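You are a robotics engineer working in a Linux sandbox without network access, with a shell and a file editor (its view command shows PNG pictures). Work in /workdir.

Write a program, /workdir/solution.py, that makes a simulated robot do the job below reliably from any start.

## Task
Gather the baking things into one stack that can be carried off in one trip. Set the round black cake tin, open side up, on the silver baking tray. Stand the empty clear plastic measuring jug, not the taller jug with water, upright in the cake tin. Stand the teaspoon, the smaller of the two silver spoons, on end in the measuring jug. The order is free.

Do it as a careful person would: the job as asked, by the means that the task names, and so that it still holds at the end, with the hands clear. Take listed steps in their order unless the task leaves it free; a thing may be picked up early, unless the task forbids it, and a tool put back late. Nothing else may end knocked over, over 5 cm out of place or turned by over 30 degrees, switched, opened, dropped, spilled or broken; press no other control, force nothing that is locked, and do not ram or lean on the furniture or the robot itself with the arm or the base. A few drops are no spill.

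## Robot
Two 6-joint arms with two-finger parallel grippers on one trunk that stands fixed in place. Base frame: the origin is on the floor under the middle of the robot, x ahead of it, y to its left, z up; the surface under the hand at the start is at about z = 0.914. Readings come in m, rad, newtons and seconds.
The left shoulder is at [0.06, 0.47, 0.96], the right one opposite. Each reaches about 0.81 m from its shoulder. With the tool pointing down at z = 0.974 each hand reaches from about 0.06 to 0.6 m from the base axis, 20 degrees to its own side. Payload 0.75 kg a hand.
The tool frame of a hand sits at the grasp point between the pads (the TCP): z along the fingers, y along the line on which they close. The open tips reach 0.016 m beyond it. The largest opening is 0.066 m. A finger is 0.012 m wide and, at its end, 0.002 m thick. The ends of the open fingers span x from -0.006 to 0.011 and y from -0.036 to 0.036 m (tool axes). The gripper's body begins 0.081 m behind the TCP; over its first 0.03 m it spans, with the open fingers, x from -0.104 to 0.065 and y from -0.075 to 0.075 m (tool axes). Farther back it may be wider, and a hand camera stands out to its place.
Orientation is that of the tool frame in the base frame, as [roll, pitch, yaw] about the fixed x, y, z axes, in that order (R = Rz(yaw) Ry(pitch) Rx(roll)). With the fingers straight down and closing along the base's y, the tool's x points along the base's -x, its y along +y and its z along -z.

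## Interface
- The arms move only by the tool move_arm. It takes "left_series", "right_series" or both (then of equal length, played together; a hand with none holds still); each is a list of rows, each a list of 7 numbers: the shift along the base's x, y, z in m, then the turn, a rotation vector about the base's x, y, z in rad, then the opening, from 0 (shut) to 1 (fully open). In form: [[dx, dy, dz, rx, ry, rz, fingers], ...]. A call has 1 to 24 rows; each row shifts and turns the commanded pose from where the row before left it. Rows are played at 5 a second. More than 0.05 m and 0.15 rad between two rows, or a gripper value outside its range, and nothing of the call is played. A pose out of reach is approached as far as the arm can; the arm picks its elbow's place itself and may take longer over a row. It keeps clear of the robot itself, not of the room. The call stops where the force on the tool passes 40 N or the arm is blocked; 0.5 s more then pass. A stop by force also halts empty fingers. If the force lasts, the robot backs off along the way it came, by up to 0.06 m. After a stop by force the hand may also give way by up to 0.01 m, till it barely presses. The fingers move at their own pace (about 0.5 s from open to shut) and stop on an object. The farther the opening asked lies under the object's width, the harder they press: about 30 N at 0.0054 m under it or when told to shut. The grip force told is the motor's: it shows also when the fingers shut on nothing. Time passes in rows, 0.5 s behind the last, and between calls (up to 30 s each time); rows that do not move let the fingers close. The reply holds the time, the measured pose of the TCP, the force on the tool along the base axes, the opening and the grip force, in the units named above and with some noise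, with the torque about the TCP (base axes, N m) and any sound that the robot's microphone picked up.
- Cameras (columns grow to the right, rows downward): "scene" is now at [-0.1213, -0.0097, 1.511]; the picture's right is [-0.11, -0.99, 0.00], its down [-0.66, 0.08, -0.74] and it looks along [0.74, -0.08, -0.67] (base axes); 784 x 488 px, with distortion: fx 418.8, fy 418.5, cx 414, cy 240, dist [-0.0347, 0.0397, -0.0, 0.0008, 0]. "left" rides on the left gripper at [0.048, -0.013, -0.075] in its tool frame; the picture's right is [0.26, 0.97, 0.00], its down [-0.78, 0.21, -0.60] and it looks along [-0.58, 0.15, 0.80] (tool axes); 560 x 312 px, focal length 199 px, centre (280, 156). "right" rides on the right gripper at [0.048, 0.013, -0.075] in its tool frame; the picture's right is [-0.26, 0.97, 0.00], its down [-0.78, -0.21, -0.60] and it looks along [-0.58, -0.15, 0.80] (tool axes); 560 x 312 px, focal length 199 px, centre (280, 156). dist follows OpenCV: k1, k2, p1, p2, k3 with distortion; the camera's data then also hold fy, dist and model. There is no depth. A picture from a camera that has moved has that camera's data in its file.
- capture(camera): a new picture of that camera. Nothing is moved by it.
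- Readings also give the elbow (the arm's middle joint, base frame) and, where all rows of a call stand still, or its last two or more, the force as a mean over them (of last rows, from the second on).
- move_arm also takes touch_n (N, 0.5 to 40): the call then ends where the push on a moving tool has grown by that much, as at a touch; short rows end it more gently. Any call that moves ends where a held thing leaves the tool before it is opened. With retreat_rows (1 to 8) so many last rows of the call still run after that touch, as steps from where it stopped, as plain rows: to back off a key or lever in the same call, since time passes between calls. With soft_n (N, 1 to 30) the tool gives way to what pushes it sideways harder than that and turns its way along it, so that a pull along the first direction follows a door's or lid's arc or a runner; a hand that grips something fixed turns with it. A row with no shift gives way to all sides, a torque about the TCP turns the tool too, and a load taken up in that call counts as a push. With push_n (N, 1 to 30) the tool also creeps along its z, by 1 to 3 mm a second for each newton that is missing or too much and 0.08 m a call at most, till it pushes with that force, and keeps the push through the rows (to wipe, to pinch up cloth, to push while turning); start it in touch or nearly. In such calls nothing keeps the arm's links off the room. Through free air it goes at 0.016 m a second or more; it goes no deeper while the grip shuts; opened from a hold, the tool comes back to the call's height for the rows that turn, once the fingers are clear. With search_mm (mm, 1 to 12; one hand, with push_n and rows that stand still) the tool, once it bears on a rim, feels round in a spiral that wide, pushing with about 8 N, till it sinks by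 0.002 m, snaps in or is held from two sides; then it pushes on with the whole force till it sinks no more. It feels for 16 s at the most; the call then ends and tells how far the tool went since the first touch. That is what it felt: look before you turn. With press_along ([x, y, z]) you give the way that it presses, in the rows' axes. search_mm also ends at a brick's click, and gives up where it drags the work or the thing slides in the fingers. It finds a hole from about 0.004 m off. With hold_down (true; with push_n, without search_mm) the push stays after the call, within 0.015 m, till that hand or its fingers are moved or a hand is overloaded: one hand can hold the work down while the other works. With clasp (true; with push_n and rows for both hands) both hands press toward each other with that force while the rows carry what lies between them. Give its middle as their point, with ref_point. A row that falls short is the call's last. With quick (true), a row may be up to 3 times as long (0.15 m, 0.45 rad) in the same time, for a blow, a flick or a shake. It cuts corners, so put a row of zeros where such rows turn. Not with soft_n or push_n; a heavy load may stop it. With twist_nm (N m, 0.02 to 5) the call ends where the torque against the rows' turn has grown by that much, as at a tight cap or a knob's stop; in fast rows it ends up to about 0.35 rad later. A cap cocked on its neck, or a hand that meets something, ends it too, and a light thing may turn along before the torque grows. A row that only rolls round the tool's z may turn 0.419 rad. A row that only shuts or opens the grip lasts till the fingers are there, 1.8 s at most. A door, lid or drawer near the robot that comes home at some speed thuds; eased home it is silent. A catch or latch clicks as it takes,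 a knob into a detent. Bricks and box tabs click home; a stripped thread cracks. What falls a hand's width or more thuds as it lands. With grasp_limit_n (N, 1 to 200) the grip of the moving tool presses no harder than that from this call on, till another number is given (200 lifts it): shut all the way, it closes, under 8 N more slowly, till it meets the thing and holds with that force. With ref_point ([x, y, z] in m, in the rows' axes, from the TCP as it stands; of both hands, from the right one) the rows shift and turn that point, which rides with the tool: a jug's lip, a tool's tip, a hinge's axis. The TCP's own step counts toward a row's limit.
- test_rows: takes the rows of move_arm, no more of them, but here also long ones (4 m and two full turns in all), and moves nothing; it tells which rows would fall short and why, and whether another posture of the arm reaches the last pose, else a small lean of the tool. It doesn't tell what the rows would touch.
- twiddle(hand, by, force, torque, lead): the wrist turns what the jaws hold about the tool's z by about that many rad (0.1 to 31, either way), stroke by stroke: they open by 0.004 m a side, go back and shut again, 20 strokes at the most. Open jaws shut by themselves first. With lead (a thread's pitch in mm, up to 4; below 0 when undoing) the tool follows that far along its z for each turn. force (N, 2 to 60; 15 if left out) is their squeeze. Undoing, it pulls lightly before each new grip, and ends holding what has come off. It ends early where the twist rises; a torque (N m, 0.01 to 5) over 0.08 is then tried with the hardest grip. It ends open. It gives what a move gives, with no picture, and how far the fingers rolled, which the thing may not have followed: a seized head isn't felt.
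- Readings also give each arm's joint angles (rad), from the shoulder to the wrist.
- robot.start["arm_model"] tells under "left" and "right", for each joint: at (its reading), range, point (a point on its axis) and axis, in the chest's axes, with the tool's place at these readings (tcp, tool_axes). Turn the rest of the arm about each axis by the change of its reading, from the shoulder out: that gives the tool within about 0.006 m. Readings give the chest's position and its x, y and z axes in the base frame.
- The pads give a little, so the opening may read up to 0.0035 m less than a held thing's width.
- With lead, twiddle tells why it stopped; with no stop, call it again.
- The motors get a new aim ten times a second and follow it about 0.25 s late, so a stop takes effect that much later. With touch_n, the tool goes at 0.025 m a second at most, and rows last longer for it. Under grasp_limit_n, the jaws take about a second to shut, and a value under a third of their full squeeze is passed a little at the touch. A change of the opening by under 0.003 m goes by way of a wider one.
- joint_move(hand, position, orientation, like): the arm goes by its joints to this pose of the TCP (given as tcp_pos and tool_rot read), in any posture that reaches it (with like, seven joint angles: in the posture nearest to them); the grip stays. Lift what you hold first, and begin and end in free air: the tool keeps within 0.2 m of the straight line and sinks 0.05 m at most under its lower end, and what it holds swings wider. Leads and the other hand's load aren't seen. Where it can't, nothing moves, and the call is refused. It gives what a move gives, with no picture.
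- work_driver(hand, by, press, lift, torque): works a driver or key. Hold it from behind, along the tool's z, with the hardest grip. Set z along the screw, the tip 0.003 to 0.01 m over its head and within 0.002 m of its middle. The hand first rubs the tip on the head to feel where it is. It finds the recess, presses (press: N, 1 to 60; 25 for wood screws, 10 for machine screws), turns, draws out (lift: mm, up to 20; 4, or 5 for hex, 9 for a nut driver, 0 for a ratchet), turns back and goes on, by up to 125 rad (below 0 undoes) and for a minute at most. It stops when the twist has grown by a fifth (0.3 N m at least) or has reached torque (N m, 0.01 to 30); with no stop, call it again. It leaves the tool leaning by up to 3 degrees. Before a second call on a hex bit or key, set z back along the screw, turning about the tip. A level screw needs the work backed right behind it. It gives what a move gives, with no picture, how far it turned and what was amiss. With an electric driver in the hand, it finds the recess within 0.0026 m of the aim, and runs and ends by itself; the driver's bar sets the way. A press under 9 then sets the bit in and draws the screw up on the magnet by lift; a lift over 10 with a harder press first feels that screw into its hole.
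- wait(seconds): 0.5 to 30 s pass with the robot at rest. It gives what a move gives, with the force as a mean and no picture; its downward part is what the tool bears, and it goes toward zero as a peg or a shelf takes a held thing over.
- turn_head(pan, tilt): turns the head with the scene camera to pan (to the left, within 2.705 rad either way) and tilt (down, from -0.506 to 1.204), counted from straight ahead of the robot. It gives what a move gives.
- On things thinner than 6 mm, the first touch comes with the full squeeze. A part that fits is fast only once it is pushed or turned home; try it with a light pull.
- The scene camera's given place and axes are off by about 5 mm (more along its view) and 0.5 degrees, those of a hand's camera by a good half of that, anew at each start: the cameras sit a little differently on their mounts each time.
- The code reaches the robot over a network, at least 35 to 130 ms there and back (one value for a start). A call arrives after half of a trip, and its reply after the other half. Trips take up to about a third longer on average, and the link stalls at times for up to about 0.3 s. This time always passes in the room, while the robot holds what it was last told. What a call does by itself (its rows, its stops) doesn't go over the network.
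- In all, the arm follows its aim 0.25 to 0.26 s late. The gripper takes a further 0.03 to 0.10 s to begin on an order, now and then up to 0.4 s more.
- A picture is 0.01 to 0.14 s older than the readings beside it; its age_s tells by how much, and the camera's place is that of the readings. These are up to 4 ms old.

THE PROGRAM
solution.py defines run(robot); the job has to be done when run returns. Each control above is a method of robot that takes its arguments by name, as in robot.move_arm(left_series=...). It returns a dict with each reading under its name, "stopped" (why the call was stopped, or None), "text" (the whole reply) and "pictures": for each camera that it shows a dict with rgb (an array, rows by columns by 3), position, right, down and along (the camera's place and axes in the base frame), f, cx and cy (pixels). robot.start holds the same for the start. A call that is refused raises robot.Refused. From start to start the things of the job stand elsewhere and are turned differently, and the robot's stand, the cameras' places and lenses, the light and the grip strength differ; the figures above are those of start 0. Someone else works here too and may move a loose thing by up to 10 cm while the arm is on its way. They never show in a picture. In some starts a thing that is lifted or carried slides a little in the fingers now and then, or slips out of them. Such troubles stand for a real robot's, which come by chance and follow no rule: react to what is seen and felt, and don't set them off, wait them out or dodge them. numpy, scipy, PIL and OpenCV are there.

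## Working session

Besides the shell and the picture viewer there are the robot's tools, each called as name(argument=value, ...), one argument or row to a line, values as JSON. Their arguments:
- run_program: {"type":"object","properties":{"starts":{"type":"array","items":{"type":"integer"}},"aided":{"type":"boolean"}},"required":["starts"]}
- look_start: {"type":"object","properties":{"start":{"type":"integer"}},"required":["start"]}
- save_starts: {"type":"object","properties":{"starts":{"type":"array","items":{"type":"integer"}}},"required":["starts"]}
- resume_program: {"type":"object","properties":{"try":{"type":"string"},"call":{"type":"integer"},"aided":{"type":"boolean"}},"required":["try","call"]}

Start 0 reads:
clock: 0.0
left_tcp_pos: [0.2583, 0.1329, 1.1856]
left_tool_rot: [3.131, -0.005, 3.142]
left_contact_force: [0.7, -0.9, -0.1]
left_wrist_torque: [0.01, 0.03, -0.03]
left_grip_width: 0.066
left_gripper_force: 0.2
left_joint angles: [1.04, 0.258, 0.0, 0.787, 0.0, 2.108, 1.038]
left_elbow: [0.1272, 0.3553, 1.2368]
right_tcp_pos: [0.3004, -0.4704, 1.1584]
right_tool_rot: [-3.14, -0.007, 3.138]
right_contact_force: [-0.4, -0.9, 0.2]
right_wrist_torque: [0.0, 0.01, -0.03]
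right_grip_width: 0.0661
right_gripper_force: 0.0
right_joint angles: [0.0, -0.337, 0.0, 1.585, -0.002, 1.901, 0.002]
right_elbow: [0.0159, -0.474, 1.263]
chest position: [-0.0001, -0.0002, 0.96]
chest axes: [[1.0, 0.0, 0.0], [0.0, 1.0, 0.0], [0.0, 0.0, 1.0]]
head pan, tilt: [-0.112, 0.733]
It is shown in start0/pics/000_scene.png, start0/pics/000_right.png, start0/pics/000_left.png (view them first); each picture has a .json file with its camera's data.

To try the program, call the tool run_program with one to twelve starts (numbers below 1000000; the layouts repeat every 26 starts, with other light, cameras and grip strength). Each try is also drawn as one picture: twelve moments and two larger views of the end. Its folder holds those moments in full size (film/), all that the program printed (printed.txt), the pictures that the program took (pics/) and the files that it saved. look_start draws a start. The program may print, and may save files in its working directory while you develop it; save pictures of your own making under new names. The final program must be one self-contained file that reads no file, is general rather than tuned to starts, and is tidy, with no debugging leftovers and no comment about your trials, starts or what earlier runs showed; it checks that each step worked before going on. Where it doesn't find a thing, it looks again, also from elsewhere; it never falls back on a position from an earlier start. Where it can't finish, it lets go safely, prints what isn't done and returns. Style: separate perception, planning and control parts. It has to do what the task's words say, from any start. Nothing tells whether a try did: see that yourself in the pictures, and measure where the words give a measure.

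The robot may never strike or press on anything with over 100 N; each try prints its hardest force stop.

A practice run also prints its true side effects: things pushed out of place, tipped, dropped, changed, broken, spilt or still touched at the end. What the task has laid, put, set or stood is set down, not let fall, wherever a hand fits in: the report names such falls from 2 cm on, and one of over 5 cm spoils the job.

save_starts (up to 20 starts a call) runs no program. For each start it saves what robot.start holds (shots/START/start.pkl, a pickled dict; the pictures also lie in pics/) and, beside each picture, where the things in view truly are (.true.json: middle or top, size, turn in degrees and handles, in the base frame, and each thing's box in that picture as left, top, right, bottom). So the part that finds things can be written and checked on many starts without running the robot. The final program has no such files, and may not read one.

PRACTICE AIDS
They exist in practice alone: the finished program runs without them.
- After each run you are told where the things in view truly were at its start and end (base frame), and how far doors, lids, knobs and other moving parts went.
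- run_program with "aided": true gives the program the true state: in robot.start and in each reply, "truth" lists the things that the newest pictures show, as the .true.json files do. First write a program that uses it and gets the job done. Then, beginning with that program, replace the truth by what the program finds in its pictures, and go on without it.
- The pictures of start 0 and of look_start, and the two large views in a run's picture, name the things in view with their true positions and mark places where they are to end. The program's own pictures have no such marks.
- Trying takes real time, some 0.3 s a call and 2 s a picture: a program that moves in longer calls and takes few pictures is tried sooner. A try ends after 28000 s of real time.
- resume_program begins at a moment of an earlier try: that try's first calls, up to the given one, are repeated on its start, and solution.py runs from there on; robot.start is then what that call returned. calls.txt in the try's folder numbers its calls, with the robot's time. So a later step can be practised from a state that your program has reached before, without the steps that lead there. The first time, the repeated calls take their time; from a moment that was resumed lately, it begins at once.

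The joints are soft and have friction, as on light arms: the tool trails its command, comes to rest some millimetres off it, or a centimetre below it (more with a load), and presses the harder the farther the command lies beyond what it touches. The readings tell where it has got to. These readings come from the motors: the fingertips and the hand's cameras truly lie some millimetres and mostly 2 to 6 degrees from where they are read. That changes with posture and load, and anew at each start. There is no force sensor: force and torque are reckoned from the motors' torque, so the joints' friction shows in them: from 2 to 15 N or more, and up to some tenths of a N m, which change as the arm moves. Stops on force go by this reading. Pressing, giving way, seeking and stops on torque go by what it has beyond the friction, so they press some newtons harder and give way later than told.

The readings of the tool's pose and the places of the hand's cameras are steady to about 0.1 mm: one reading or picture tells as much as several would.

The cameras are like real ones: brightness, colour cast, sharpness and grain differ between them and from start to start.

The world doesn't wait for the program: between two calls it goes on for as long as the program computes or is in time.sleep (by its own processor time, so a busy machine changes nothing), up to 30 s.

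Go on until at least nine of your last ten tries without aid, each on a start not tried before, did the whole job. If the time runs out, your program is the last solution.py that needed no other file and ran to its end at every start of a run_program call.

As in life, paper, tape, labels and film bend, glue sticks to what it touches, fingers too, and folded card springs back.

```bash
cd /workdir; ls -laR . | head -50; cat start0/pics/*.json; nproc; free -g; python3 -c "import cv2, scipy, numpy; print(cv2.__version__, scipy.__version__, numpy.__version__)"; pip list 2>/dev/null
```

```text
.:
total 16
drwxr-xr-x  4 agent agent 4096 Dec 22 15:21 .
drwxr-xr-x 22 root  root  4096 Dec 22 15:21 ..
drwxr-xr-x  2 agent agent 4096 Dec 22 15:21 pics
drwxr-xr-x  3 agent agent 4096 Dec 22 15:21 start0

./pics:
total 8
drwxr-xr-x 2 agent agent 4096 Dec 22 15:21 .
drwxr-xr-x 4 agent agent 4096 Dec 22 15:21 ..

./start0:
total 12
drwxr-xr-x 3 agent agent 4096 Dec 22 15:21 .
drwxr-xr-x 4 agent agent 4096 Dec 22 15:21 ..
drwxr-xr-x 2 agent agent 4096 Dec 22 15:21 pics

./start0/pics:
total 924
drwxr-xr-x 2 agent agent   4096 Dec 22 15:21 .
drwxr-xr-x 3 agent agent   4096 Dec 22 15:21 ..
-rw-r--r-- 1 agent agent    196 Jan  1  1970 000_left.json
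-rw-r--r-- 1 agent agent 224046 Jan  1  1970 000_left.png
-rw-r--r-- 1 agent agent    200 Jan  1  1970 000_right.json
-rw-r--r-- 1 agent agent 213301 Jan  1  1970 000_right.png
-rw-r--r-- 1 agent agent    276 Jan  1  1970 000_scene.json
-rw-r--r-- 1 agent agent 482236 Jan  1  1970 000_scene.png
{"position": [0.2112, 0.1189, 1.2612], "right": [-0.2554, 0.9667, 0.0128], "down": [0.7787, 0.1978, 0.5954], "along": [0.573, 0.162, -0.8033], "f": 199.1, "cx": 280.0, "cy": 156.0, "age_s": 0.031}{"position": [0.2519, -0.4571, 1.2328], "right": [0.2593, 0.9658, -0.0016], "down": [0.779, -0.2082, 0.5915], "along": [0.5709, -0.1547, -0.8063], "f": 199.1, "cx": 280.0, "cy": 156.0, "age_s": 0.034}{"position": [-0.1213, -0.0097, 1.511], "right": [-0.1122, -0.9937, 0.0], "down": [-0.6649, 0.0751, -0.7432], "along": [0.7385, -0.0834, -0.6691], "f": 418.8, "cx": 414.0, "cy": 240.0, "fy": 418.5, "dist": [-0.0347, 0.0397, -0.0, 0.0008, 0], "model": "radial", "age_s": 0.025}2
               total        used        free      shared  buff/cache   available
Mem:               3           0           3           0           0           3
Swap:              0           0           0
4.12.0 1.16.1 2.3.5
```

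View /workdir/start0/pics/000_scene.png

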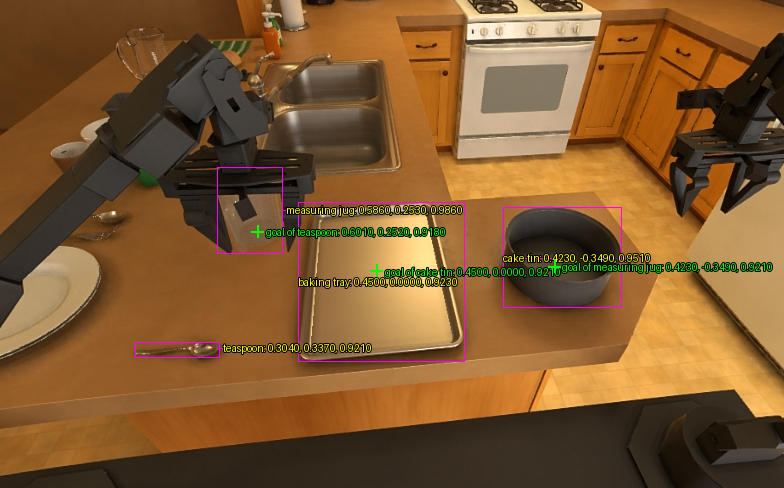

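View /workdir/start0/pics/000_right.png

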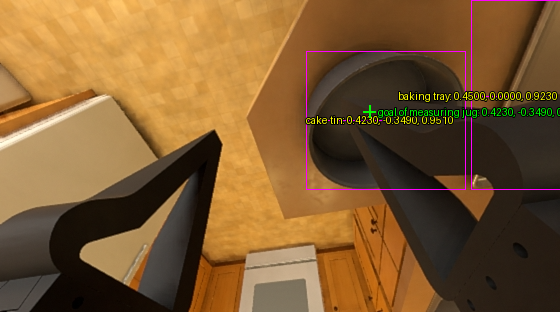

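View /workdir/start0/pics/000_left.png

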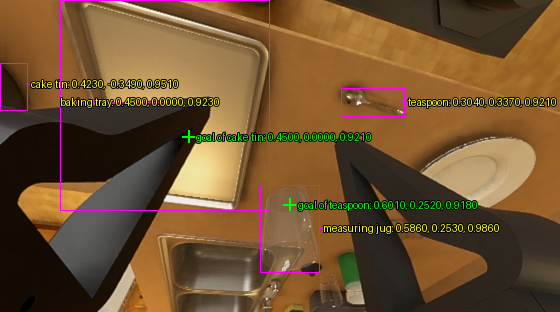

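save_starts(
  starts=[0,1,2,3,4,5,6,7,8,9,10,11,12,13,14,15,16,17,18,19],
)

```text
shots/0: start.pkl, pics/000_scene.true.json, pics/000_right.true.json, pics/000_left.true.json
shots/1: start.pkl, pics/000_scene.true.json, pics/000_right.true.json, pics/000_left.true.json
shots/2: start.pkl, pics/000_scene.true.json, pics/000_right.true.json, pics/000_left.true.json
shots/3: start.pkl, pics/000_scene.true.json, pics/000_right.true.json, pics/000_left.true.json
shots/4: start.pkl, pics/000_scene.true.json, pics/000_right.true.json, pics/000_left.true.json
shots/5: start.pkl, pics/000_scene.true.json, pics/000_right.true.json, pics/000_left.true.json
shots/6: start.pkl, pics/000_scene.true.json, pics/000_right.true.json, pics/000_left.true.json
shots/7: start.pkl, pics/000_scene.true.json, pics/000_right.true.json, pics/000_left.true.json
shots/8: start.pkl, pics/000_scene.true.json, pics/000_right.true.json, pics/000_left.true.json
shots/9: start.pkl, pics/000_scene.true.json, pics/000_right.true.json, pics/000_left.true.json
shots/10: start.pkl, pics/000_scene.true.json, pics/000_right.true.json, pics/000_left.true.json
shots/11: start.pkl, pics/000_scene.true.json, pics/000_right.true.json, pics/000_left.true.json
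shots/12: start.pkl, pics/000_scene.true.json, pics/000_right.true.json, pics/000_left.true.json
shots/13: start.pkl, pics/000_scene.true.json, pics/000_right.true.json, pics/000_left.true.json
shots/14: start.pkl, pics/000_scene.true.json, pics/000_right.true.json, pics/000_left.true.json
shots/15: start.pkl, pics/000_scene.true.json, pics/000_right.true.json, pics/000_left.true.json
shots/16: start.pkl, pics/000_scene.true.json, pics/000_right.true.json, pics/000_left.true.json
shots/17: start.pkl, pics/000_scene.true.json, pics/000_right.true.json, pics/000_left.true.json
shots/18: start.pkl, pics/000_scene.true.json, pics/000_right.true.json, pics/000_left.true.json
shots/19: start.pkl, pics/000_scene.true.json, pics/000_right.true.json, pics/000_left.true.json
```

save_starts(
  starts=[20,21,22,23,24,25,26,27,28,29,30,31,52,53],
)

```text
shots/20: start.pkl, pics/000_scene.true.json, pics/000_right.true.json, pics/000_left.true.json
shots/21: start.pkl, pics/000_scene.true.json, pics/000_right.true.json, pics/000_left.true.json
shots/22: start.pkl, pics/000_scene.true.json, pics/000_right.true.json, pics/000_left.true.json
shots/23: start.pkl, pics/000_scene.true.json, pics/000_right.true.json, pics/000_left.true.json
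shots/24: start.pkl, pics/000_scene.true.json, pics/000_right.true.json, pics/000_left.true.json
shots/25: start.pkl, pics/000_scene.true.json, pics/000_right.true.json, pics/000_left.true.json
shots/26: start.pkl, pics/000_scene.true.json, pics/000_right.true.json, pics/000_left.true.json
shots/27: start.pkl, pics/000_scene.true.json, pics/000_right.true.json, pics/000_left.true.json
shots/28: start.pkl, pics/000_scene.true.json, pics/000_right.true.json, pics/000_left.true.json
shots/29: start.pkl, pics/000_scene.true.json, pics/000_right.true.json, pics/000_left.true.json
shots/30: start.pkl, pics/000_scene.true.json, pics/000_right.true.json, pics/000_left.true.json
shots/31: start.pkl, pics/000_scene.true.json, pics/000_right.true.json, pics/000_left.true.json
shots/52: start.pkl, pics/000_scene.true.json, pics/000_right.true.json, pics/000_left.true.json
shots/53: start.pkl, pics/000_scene.true.json, pics/000_right.true.json, pics/000_left.true.json
```

```bash
cd /workdir; ls shots/0/pics; cat shots/0/pics/*.true.json; python3 -c "
import pickle
s=pickle.load(open('shots/0/start.pkl','rb'))
for k,v in s.items():
    if k=='pictures':
        for c,p in v.items():
            print(c,{a:(b if a!='rgb' else b.shape) for a,b in p.items()})
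    else: print(k,v)
"
```

```text
000_left.json
000_left.png
000_left.true.json
000_right.json
000_right.png
000_right.true.json
000_scene.json
000_scene.png
000_scene.true.json
{"time_s": 0.0, "things": [{"name": "cake tin", "centre": [0.423, -0.349, 0.951], "size": [0.21, 0.207, 0.075], "yaw": 146.0, "tilt": 0, "foot_top_z": [0.914, 0.989], "box": [0, 63, 27, 110]}, {"name": "baking tray", "centre": [0.45, 0.0, 0.923], "size": [0.39, 0.27, 0.018], "yaw": 0.0, "tilt": 0, "foot_top_z": [0.914, 0.932], "box": [60, 0, 269, 210]}, {"name": "measuring jug", "centre": [0.586, 0.253, 0.986], "size": [0.173, 0.12, 0.145], "yaw": 174.0, "tilt": 0, "foot_top_z": [0.914, 1.059], "handles": [[0.506, 0.262, 0.994]], "box": [260, 185, 319, 272]}, {"name": "teaspoon", "centre": [0.304, 0.337, 0.921], "size": [0.14, 0.029, 0.014], "yaw": -96.0, "tilt": 0, "foot_top_z": [0.914, 0.928], "handles": [[0.306, 0.356, 0.921]], "box": [341, 88, 404, 116]}, {"name": "measuring jug", "top": [0.601, 0.252, 0.918], "size": [0.072, 0.072], "yaw": 174.0}]}{"time_s": 0.0, "things": [{"name": "cake tin", "centre": [0.423, -0.349, 0.951], "size": [0.21, 0.207, 0.075], "yaw": 146.0, "tilt": 0, "foot_top_z": [0.914, 0.989], "box": [306, 51, 465, 189]}, {"name": "baking tray", "centre": [0.45, 0.0, 0.923], "size": [0.39, 0.27, 0.018], "yaw": 0.0, "tilt": 0, "foot_top_z": [0.914, 0.932], "box": [471, 0, 560, 189]}, {"name": "measuring jug", "centre": [0.586, 0.253, 0.986], "size": [0.173, 0.12, 0.145], "yaw": 174.0, "tilt": 0, "foot_top_z": [0.914, 1.059], "handles": [[0.506, 0.262, 0.994]]}, {"name": "teaspoon", "centre": [0.304, 0.337, 0.921], "size": [0.14, 0.029, 0.014], "yaw": -96.0, "tilt": 0, "foot_top_z": [0.914, 0.928], "handles": [[0.306, 0.356, 0.921]]}, {"name": "measuring jug", "top": [0.601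, 0.252, 0.918], "size": [0.072, 0.072], "yaw": 174.0}]}{"time_s": 0.0, "things": [{"name": "cake tin", "centre": [0.423, -0.349, 0.951], "size": [0.21, 0.207, 0.075], "yaw": 146.0, "tilt": 0, "foot_top_z": [0.914, 0.989], "box": [503, 207, 621, 307]}, {"name": "baking tray", "centre": [0.45, 0.0, 0.923], "size": [0.39, 0.27, 0.018], "yaw": 0.0, "tilt": 0, "foot_top_z": [0.914, 0.932], "box": [298, 202, 464, 361]}, {"name": "measuring jug", "centre": [0.586, 0.253, 0.986], "size": [0.173, 0.12, 0.145], "yaw": 174.0, "tilt": 0, "foot_top_z": [0.914, 1.059], "handles": [[0.506, 0.262, 0.994]], "box": [217, 167, 282, 253]}, {"name": "teaspoon", "centre": [0.304, 0.337, 0.921], "size": [0.14, 0.029, 0.014], "yaw": -96.0, "tilt": 0, "foot_top_z": [0.914, 0.928], "handles": [[0.306, 0.356, 0.921]], "box": [135, 342, 219, 357]}, {"name": "measuring jug", "top": [0.601, 0.252, 0.918], "size": [0.072, 0.072], "yaw": 174.0}]}stopped None
text clock: 0.0
left_tcp_pos: [0.2583, 0.1329, 1.1856]
left_tool_rot: [3.131, -0.005, 3.142]
left_contact_force: [0.7, -0.9, -0.1]
left_wrist_torque: [0.01, 0.03, -0.03]
left_grip_width: 0.066
left_gripper_force: 0.2
left_joint angles: [1.04, 0.258, 0.0, 0.787, 0.0, 2.108, 1.038]
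left_elbow: [0.1272, 0.3553, 1.2368]
right_tcp_pos: [0.3004, -0.4704, 1.1584]
right_tool_rot: [-3.14, -0.007, 3.138]
right_contact_force: [-0.4, -0.9, 0.2]
right_wrist_torque: [0.0, 0.01, -0.03]
right_grip_width: 0.0661
right_gripper_force: 0.0
right_joint angles: [0.0, -0.337, 0.0, 1.585, -0.002, 1.901, 0.002]
right_elbow: [0.0159, -0.474, 1.263]
chest position: [-0.0001, -0.0002, 0.96]
chest axes: [[1.0, 0.0, 0.0], [0.0, 1.0, 0.0], [0.0, 0.0, 1.0]]
head pan, tilt: [-0.112, 0.733]
clock 0.0
left_tcp_pos [0.2583, 0.1329, 1.1856]
left_tool_rot [3.131, -0.005, 3.142]
left_contact_force [0.7, -0.9, -0.1]
left_wrist_torque [0.01, 0.03, -0.03]
left_grip_width 0.066
left_gripper_force 0.2
left_joint angles [1.04, 0.258, 0.0, 0.787, 0.0, 2.108, 1.038]
left_elbow [0.1272, 0.3553, 1.2368]
right_tcp_pos [0.3004, -0.4704, 1.1584]
right_tool_rot [-3.14, -0.007, 3.138]
right_contact_force [-0.4, -0.9, 0.2]
right_wrist_torque [0.0, 0.01, -0.03]
right_grip_width 0.0661
right_gripper_force 0.0
right_joint angles [0.0, -0.337, 0.0, 1.585, -0.002, 1.901, 0.002]
right_elbow [0.0159, -0.474, 1.263]
chest position [-0.0001, -0.0002, 0.96]
chest axes [[1.0, 0.0, 0.0], [0.0, 1.0, 0.0], [0.0, 0.0, 1.0]]
head pan, tilt [-0.112, 0.733]
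scene {'position': array([-0.1213, -0.0097,  1.511 ]), 'right': array([-0.1122, -0.9937,  0.    ]), 'down': array([-0.6649,  0.0751, -0.7432]), 'along': array([ 0.7385, -0.0834, -0.6691]), 'f': 418.8, 'cx': 414.0, 'cy': 240.0, 'fy': 418.5, 'dist': array([-0.0347,  0.0397, -0.    ,  0.0008,  0.    ]), 'model': 'radial', 'age_s': 0.025, 'rgb': (488, 784, 3)}
right {'position': array([ 0.2519, -0.4571,  1.2328]), 'right': array([ 0.2593,  0.9658, -0.0016]), 'down': array([ 0.779 , -0.2082,  0.5915]), 'along': array([ 0.5709, -0.1547, -0.8063]), 'f': 199.1, 'cx': 280.0, 'cy': 156.0, 'age_s': 0.034, 'rgb': (312, 560, 3)}
left {'position': array([0.2112, 0.1189, 1.2612]), 'right': array([-0.2554,  0.9667,  0.0128]), 'down': array([0.7787, 0.1978, 0.5954]), 'along': array([ 0.573 ,  0.162 , -0.8033]), 'f': 199.1, 'cx': 280.0, 'cy': 156.0, 'age_s': 0.031, 'rgb': (312, 560, 3)}
arm_model {'left': {'at': [1.03987, 0.25744, 0.00017, 0.78767, -0.00052, 2.10783, 1.03795], 'range': [[-3.05433, 3.05433], [-1.81514, 1.22173], [0.0, 0.0], [0.03491, 3.10669], [-3.05433, 3.05433], [-1.8326, 2.19911], [-3.05433, 3.05433]], 'point': [[0.06, 0.47, -0.048], [0.06, 0.47, 0.0], [0.06, 0.47, 0.0], [0.1279, 0.3545, 0.2749], [0.2155, 0.2053, 0.3753], [0.2593, 0.1307, 0.4255], [0.2587, 0.1317, 0.3207]], 'axis': [[0.0, 0.0, -1.0], [0.8623, 0.5064, 0.0], [0.0, 0.0, 0.0], [0.8623, 0.5064, 0.0], [-0.4381, 0.7459, -0.5017], [0.8622, 0.5066, 0.0005], [0.0054, -0.0101, 0.9999]], 'slides': [False, False, False, False, False, False, False], 'tcp': [0.2583, 0.1327, 0.2257], 'tool_axes': [[-1.0, 0.0008, 0.0046], [0.0008, 0.9999, 0.0101], [-0.0046, 0.0101, -0.9999]]}, 'right': {'at': [-0.00017, -0.33632, 0.0, 1.58389, -0.00157, 1.90119, 0.00244], 'range': [[-3.05433, 3.05433], [-1.81514, 1.22173], [0.0, 0.0], [0.03491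, 3.10669], [-3.05433, 3.05433], [-1.8326, 2.19911], [-3.05433, 3.05433]], 'point': [[0.06, -0.47, -0.0481], [0.06, -0.47, 0.0], [0.06, -0.47, 0.0], [0.0172, -0.47, 0.3028], [0.2069, -0.47, 0.3664], [0.3017, -0.47, 0.3981], [0.3009, -0.4702, 0.2934]], 'axis': [[0.0, 0.0, 1.0], [0.0001, 1.0, 0.0], [0.0, 0.0, 0.0], [0.0001, 1.0, 0.0], [0.9482, -0.0001, 0.3176], [0.0006, 1.0, -0.0015], [-0.0073, -0.0015, -1.0]], 'slides': [False, False, False, False, False, False, False], 'tcp': [0.3003, -0.4703, 0.1984], 'tool_axes': [[-1.0, 0.0038, 0.0065], [0.0038, 1.0, -0.0015], [-0.0065, -0.0015, -1.0]]}}
```

```bash
cd /workdir; mkdir -p dev; cat > dev/summ.py <<'E'
import pickle,json,glob,numpy as np,cv2
ims=[]
for s in list(range(32))+[52,53]:
    st=pickle.load(open(f'shots/{s}/start.pkl','rb'))
    T={}
    for c in ('scene','left','right'):
        for t in json.load(open(f'shots/{s}/pics/000_{c}.true.json'))['things']:
            if 'centre' in t: T[t['name']]=t
            else: T['jb']=t
    print(s,' | '.join(f"{n[:6]} {T[n].get('centre',T[n].get('top'))} {T[n]['yaw']:.0f}" for n in ['cake tin','baking tray','jb','teaspoon'] if n in T), [T[n]['size'] for n in T] if s<3 else '')
    print('    ',st['left_tcp_pos'],st['right_tcp_pos'],st['head pan, tilt'],st['pictures']['scene']['position'],st['pictures']['scene']['f'],st['chest position'])
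    im=st['pictures']['scene']['rgb'].copy()
    cv2.putText(im,str(s),(10,30),0,1,(255,255,0),2)
    ims.append(im)
for k in range(0,30,6):
    g=np.vstack([np.hstack(ims[k+i*2:k+i*2+2]) for i in range(3)])
    cv2.imwrite(f'dev/grid{k//6}.png',g[:,:,::-1])
E
python3 dev/summ.py
```

```text
0 cake t [0.423, -0.349, 0.951] 146 | baking [0.45, 0.0, 0.923] 0 | jb [0.601, 0.252, 0.918] 174 | teaspo [0.304, 0.337, 0.921] -96 [[0.21, 0.207, 0.075], [0.39, 0.27, 0.018], [0.173, 0.12, 0.145], [0.14, 0.029, 0.014], [0.072, 0.072]]
     [0.2583, 0.1329, 1.1856] [0.3004, -0.4704, 1.1584] [-0.112, 0.733] [-0.1213 -0.0097  1.511 ] 418.8 [-0.0001, -0.0002, 0.96]
1 cake t [0.547, -0.231, 0.951] 123 | baking [0.496, 0.077, 0.923] -179 | jb [0.468, 0.355, 0.918] -24 | teaspo [0.292, 0.365, 0.921] 28 [[0.21, 0.207, 0.075], [0.39, 0.27, 0.018], [0.173, 0.12, 0.145], [0.14, 0.029, 0.014], [0.072, 0.072]]
     [0.2989, 0.1912, 1.1866] [0.3004, -0.4697, 1.1586] [0.012, 0.913] [-1.3010e-01  9.0000e-04  1.4962e+00] 412.5 [0.0001, 0.0, 0.96]
2 cake t [0.413, -0.307, 0.951] -86 | baking [0.477, 0.056, 0.923] 5 | jb [0.552, 0.381, 0.918] -75 | teaspo [0.377, 0.424, 0.921] 143 [[0.21, 0.207, 0.075], [0.39, 0.27, 0.018], [0.173, 0.12, 0.145], [0.14, 0.029, 0.014], [0.072, 0.072]]
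     [0.2738, 0.2253, 1.1864] [0.3005, -0.4701, 1.1583] [-0.086, 0.934] [-0.1315 -0.0065  1.4947] 333.8 [0.0001, 0.0, 0.96]
3 cake t [0.5, -0.34, 0.951] 12 | baking [0.5, 0.05, 0.923] 0 | jb [0.638, 0.322, 0.918] -132 | teaspo [0.462, 0.371, 0.921] 121 
     [0.295, 0.1967, 1.1858] [0.3005, -0.4703, 1.1581] [-0.096, 0.613] [-0.1165 -0.0088  1.5217] 302.0 [0.0, 0.0001, 0.9598]
4 cake t [0.437, -0.299, 0.951] -148 | baking [0.479, 0.065, 0.923] 177 | jb [0.638, 0.333, 0.918] 18 | teaspo [0.366, 0.328, 0.921] -44 
     [0.2613, 0.1283, 1.1856] [0.3006, -0.4699, 1.1588] [-0.124, 0.684] [-0.1194 -0.0109  1.5153] 414.4 [0.0, -0.0001, 0.96]
5 cake t [0.548, -0.268, 0.951] 118 | baking [0.515, 0.06, 0.923] -176 | jb [0.579, 0.43, 0.918] -12 | teaspo [0.33, 0.366, 0.921] 108 
     [0.2662, 0.2343, 1.2092] [0.3006, -0.4699, 1.1584] [0.024, 0.707] [-0.1197  0.0022  1.5132] 311.5 [-0.0, 0.0001, 0.96]
6 cake t [0.533, -0.281, 0.951] 159 | baking [0.5, 0.05, 0.923] 0 | jb [0.617, 0.267, 0.918] -179 | teaspo [0.338, 0.225, 0.921] -3 
     [0.2629, 0.1228, 1.1851] [0.3003, -0.4702, 1.158] [-0.047, 0.688] [-0.119  -0.0042  1.5149] 419.5 [-0.0, 0.0001, 0.9599]
7 cake t [0.485, -0.319, 0.951] 15 | baking [0.504, 0.018, 0.923] -3 | jb [0.601, 0.325, 0.918] -77 | teaspo [0.328, 0.325, 0.921] 178 
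     [0.2645, 0.1204, 1.1855] [0.3005, -0.4697, 1.1583] [-0.127, 0.766] [-0.123  -0.0108  1.5081] 314.1 [-0.0001, -0.0, 0.9599]
8 cake t [0.56, -0.288, 0.951] -17 | baking [0.55, 0.05, 0.923] 0 | jb [0.639, 0.393, 0.918] -155 | teaspo [0.395, 0.311, 0.921] -63 
     [0.2818, 0.2148, 1.1864] [0.3005, -0.4701, 1.158] [-0.033, 0.744] [-0.1212 -0.0028  1.5101] 306.4 [0.0001, -0.0, 0.9598]
9 cake t [0.507, -0.325, 0.951] -72 | baking [0.5, 0.05, 0.923] 0 | jb [0.556, 0.354, 0.918] -143 | teaspo [0.36, 0.363, 0.921] 57 
     [0.294, 0.1976, 1.1862] [0.3005, -0.4702, 1.1584] [0.005, 0.824] [-1.2510e-01  4.0000e-04  1.5034e+00] 373.5 [-0.0, 0.0, 0.9601]
10 cake t [0.346, -0.209, 0.951] -151 | baking [0.41, 0.097, 0.923] 1 | jb [0.543, 0.331, 0.918] 180 | teaspo [0.348, 0.384, 0.921] -160 
     [0.2862, 0.2091, 1.1861] [0.3004, -0.4704, 1.1585] [0.0, 0.717] [-0.1201 -0.      1.5123] 316.0 [-0.0, -0.0, 0.9601]
11 cake t [0.575, -0.274, 0.951] 60 | baking [0.5, 0.05, 0.923] 0 | jb [0.521, 0.373, 0.918] -146 | teaspo [0.314, 0.281, 0.921] -112 
     [0.2525, 0.1437, 1.1856] [0.3006, -0.4704, 1.1587] [0.042, 0.745] [-0.1214  0.0036  1.5099] 365.6 [-0.0, -0.0001, 0.96]
12 cake t [0.511, -0.199, 0.951] 167 | baking [0.485, 0.089, 0.923] 0 | jb [0.508, 0.443, 0.918] -174 | teaspo [0.332, 0.351, 0.921] 105 
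     [0.2729, 0.2261, 1.1867] [0.3004, -0.4701, 1.1586] [0.264, 0.73] [-0.1237  0.0225  1.5112] 326.2 [-0.0002, -0.0001, 0.9601]
13 cake t [0.51, -0.339, 0.951] 115 | baking [0.488, -0.008, 0.923] -167 | jb [0.583, 0.304, 0.918] 104 | teaspo [0.353, 0.252, 0.921] -149 
     [0.2584, 0.1326, 1.1861] [0.3002, -0.4705, 1.1582] [-0.106, 0.918] [-0.1307 -0.0082  1.4958] 348.5 [-0.0001, 0.0, 0.96]
14 cake t [0.453, -0.311, 0.951] 36 | baking [0.462, 0.03, 0.923] -9 | jb [0.684, 0.335, 0.918] 124 | teaspo [0.393, 0.343, 0.921] 22 
     [0.2601, 0.1295, 1.1858] [0.3005, -0.4703, 1.1583] [-0.054, 0.881] [-0.1283 -0.0042  1.4987] 346.2 [0.0003, 0.0, 0.96]
15 cake t [0.437, -0.297, 0.951] 98 | baking [0.427, 0.006, 0.923] -178 | jb [0.653, 0.309, 0.918] -164 | teaspo [0.333, 0.329, 0.921] 30 
     [0.2996, 0.1904, 1.1862] [0.3006, -0.4701, 1.1582] [0.044, 0.925] [-0.1309  0.0033  1.4953] 345.9 [-0.0001, 0.0, 0.96]
16 cake t [0.435, -0.271, 0.951] 48 | baking [0.5, 0.05, 0.923] 0 | jb [0.529, 0.396, 0.918] -106 | teaspo [0.331, 0.327, 0.921] -58 
     [0.2725, 0.2272, 1.1864] [0.3003, -0.4699, 1.1586] [0.033, 0.838] [-0.1259  0.0028  1.5022] 325.5 [-0.0002, 0.0001, 0.9602]
17 cake t [0.443, -0.305, 0.951] 104 | baking [0.5, 0.05, 0.923] 0 | teaspo [0.358, 0.302, 0.921] 128 
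     [0.2567, 0.1343, 1.1864] [0.3007, -0.4702, 1.1586] [0.045, 0.667] [-0.1182  0.004   1.5168] 410.2 [0.0001, 0.0002, 0.9602]
18 cake t [0.542, -0.323, 0.951] 105 | baking [0.45, 0.0, 0.923] 0 | jb [0.522, 0.304, 0.918] 55 | teaspo [0.312, 0.207, 0.921] -43 
     [0.265, 0.1191, 1.1856] [0.3006, -0.4697, 1.1582] [-0.051, 0.916] [-0.1303 -0.0038  1.4959] 373.4 [0.0001, 0.0001, 0.9601]
19 cake t [0.563, -0.308, 0.951] 130 | baking [0.5, 0.05, 0.923] 0 | jb [0.544, 0.289, 0.918] 180 | teaspo [0.316, 0.36, 0.921] 79 
     [0.2895, 0.2042, 1.1861] [0.3004, -0.4701, 1.1583] [-0.103, 0.899] [-0.1296 -0.008   1.4973] 301.4 [-0.0002, -0.0001, 0.9599]
20 cake t [0.457, -0.341, 0.951] 64 | baking [0.449, -0.025, 0.923] -173 | jb [0.626, 0.25, 0.918] 130 | teaspo [0.341, 0.321, 0.921] -4 
     [0.2653, 0.1189, 1.1862] [0.2683, -0.1101, 1.1854] [-0.187, 0.674] [-0.1198 -0.0165  1.5162] 307.9 [-0.0, -0.0001, 0.9599]
21 cake t [0.505, -0.39, 0.951] 176 | baking [0.5, -0.05, 0.923] 0 | jb [0.658, 0.252, 0.918] 167 | teaspo [0.436, 0.178, 0.921] 49 
     [0.3005, 0.4697, 1.1581] [0.2638, -0.121, 1.1856] [-0.15, 0.681] [-0.1196 -0.0132  1.5155] 413.3 [-0.0001, -0.0001, 0.96]
22 cake t [0.586, -0.373, 0.951] -12 | baking [0.534, -0.072, 0.923] 176 | jb [0.709, 0.324, 0.918] -136 | teaspo [0.422, 0.361, 0.921] -168 
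     [0.2677, 0.1116, 1.1862] [0.3007, -0.4701, 1.1585] [-0.141, 0.799] [-0.1247 -0.0117  1.5053] 383.5 [0.0001, 0.0, 0.9598]
23 cake t [0.412, -0.306, 0.951] 154 | baking [0.45, 0.0, 0.923] 0 | jb [0.635, 0.22, 0.918] 178 | teaspo [0.367, 0.373, 0.921] -152 
     [0.2553, 0.1394, 1.1857] [0.3007, -0.4703, 1.1581] [0.014, 0.777] [-1.2280e-01  1.1000e-03  1.5072e+00] 372.6 [-0.0001, 0.0001, 0.9599]
24 cake t [0.427, -0.395, 0.951] 144 | baking [0.5, -0.05, 0.923] 0 | jb [0.627, 0.269, 0.918] 102 | teaspo [0.32, 0.3, 0.921] 72 
     [0.2653, 0.1184, 1.1853] [0.27, -0.1069, 1.185] [-0.183, 0.867] [-0.1288 -0.0144  1.4999] 393.0 [-0.0, 0.0, 0.96]
25 cake t [0.642, -0.285, 0.951] 86 | baking [0.492, -0.007, 0.923] 4 | teaspo [0.402, 0.315, 0.921] -162 
     [0.2532, 0.1425, 1.1859] [0.3006, -0.4699, 1.1581] [0.009, 0.806] [-1.2420e-01  7.0000e-04  1.5048e+00] 342.7 [0.0, 0.0, 0.9598]
26 cake t [0.423, -0.349, 0.951] 146 | baking [0.45, 0.0, 0.923] 0 | jb [0.601, 0.252, 0.918] 174 | teaspo [0.304, 0.337, 0.921] -96 
     [0.2659, 0.1169, 1.1854] [0.3003, -0.4702, 1.1586] [-0.042, 0.688] [-0.119  -0.0037  1.5149] 423.2 [0.0001, 0.0, 0.96]
27 cake t [0.547, -0.231, 0.951] 123 | baking [0.496, 0.077, 0.923] -179 | jb [0.468, 0.355, 0.918] -24 | teaspo [0.292, 0.365, 0.921] 28 
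     [0.2767, 0.2221, 1.1868] [0.3005, -0.4694, 1.1586] [0.08, 0.756] [-0.1221  0.0068  1.5091] 363.7 [-0.0, -0.0002, 0.96]
28 cake t [0.413, -0.307, 0.951] -86 | baking [0.477, 0.056, 0.923] 5 | jb [0.552, 0.381, 0.918] -75 | teaspo [0.377, 0.424, 0.921] 143 
     [0.2994, 0.1892, 1.1864] [0.3005, -0.47, 1.1582] [-0.047, 0.768] [-0.1224 -0.004   1.508 ] 379.8 [0.0001, -0.0, 0.96]
29 cake t [0.5, -0.34, 0.951] 12 | baking [0.5, 0.05, 0.923] 0 | jb [0.638, 0.322, 0.918] -132 | teaspo [0.462, 0.371, 0.921] 121 
     [0.2574, 0.1348, 1.1858] [0.3006, -0.4702, 1.1581] [-0.012, 0.759] [-1.2190e-01 -1.1000e-03  1.5088e+00] 353.4 [0.0001, 0.0002, 0.96]
30 cake t [0.437, -0.299, 0.951] -148 | baking [0.479, 0.065, 0.923] 177 | jb [0.638, 0.333, 0.918] 18 | teaspo [0.366, 0.328, 0.921] -44 
     [0.2979, 0.193, 1.1862] [0.3006, -0.47, 1.1586] [-0.145, 0.84] [-0.1268 -0.0117  1.5021] 352.9 [0.0, 0.0, 0.9599]
31 cake t [0.548, -0.268, 0.951] 118 | baking [0.515, 0.06, 0.923] -176 | jb [0.579, 0.43, 0.918] -12 | teaspo [0.33, 0.366, 0.921] 108 
     [0.2905, 0.2033, 1.1865] [0.3004, -0.4697, 1.1584] [0.087, 0.686] [-0.1191  0.0076  1.5151] 381.9 [-0.0, -0.0, 0.9601]
52 cake t [0.423, -0.349, 0.951] 146 | baking [0.45, 0.0, 0.923] 0 | jb [0.601, 0.252, 0.918] 174 | teaspo [0.304, 0.337, 0.921] -96 
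     [0.2581, 0.1328, 1.1858] [0.3005, -0.4703, 1.1586] [-0.126, 0.867] [-0.128  -0.01    1.4999] 381.6 [0.0, 0.0001, 0.96]
53 cake t [0.547, -0.231, 0.951] 123 | baking [0.496, 0.077, 0.923] -179 | jb [0.468, 0.355, 0.918] -24 | teaspo [0.292, 0.365, 0.921] 28 
     [0.27, 0.23, 1.1869] [0.3004, -0.4695, 1.1587] [-0.005, 0.901] [-1.2940e-01 -4.0000e-04  1.4971e+00] 355.3 [-0.0, 0.0, 0.96]
```

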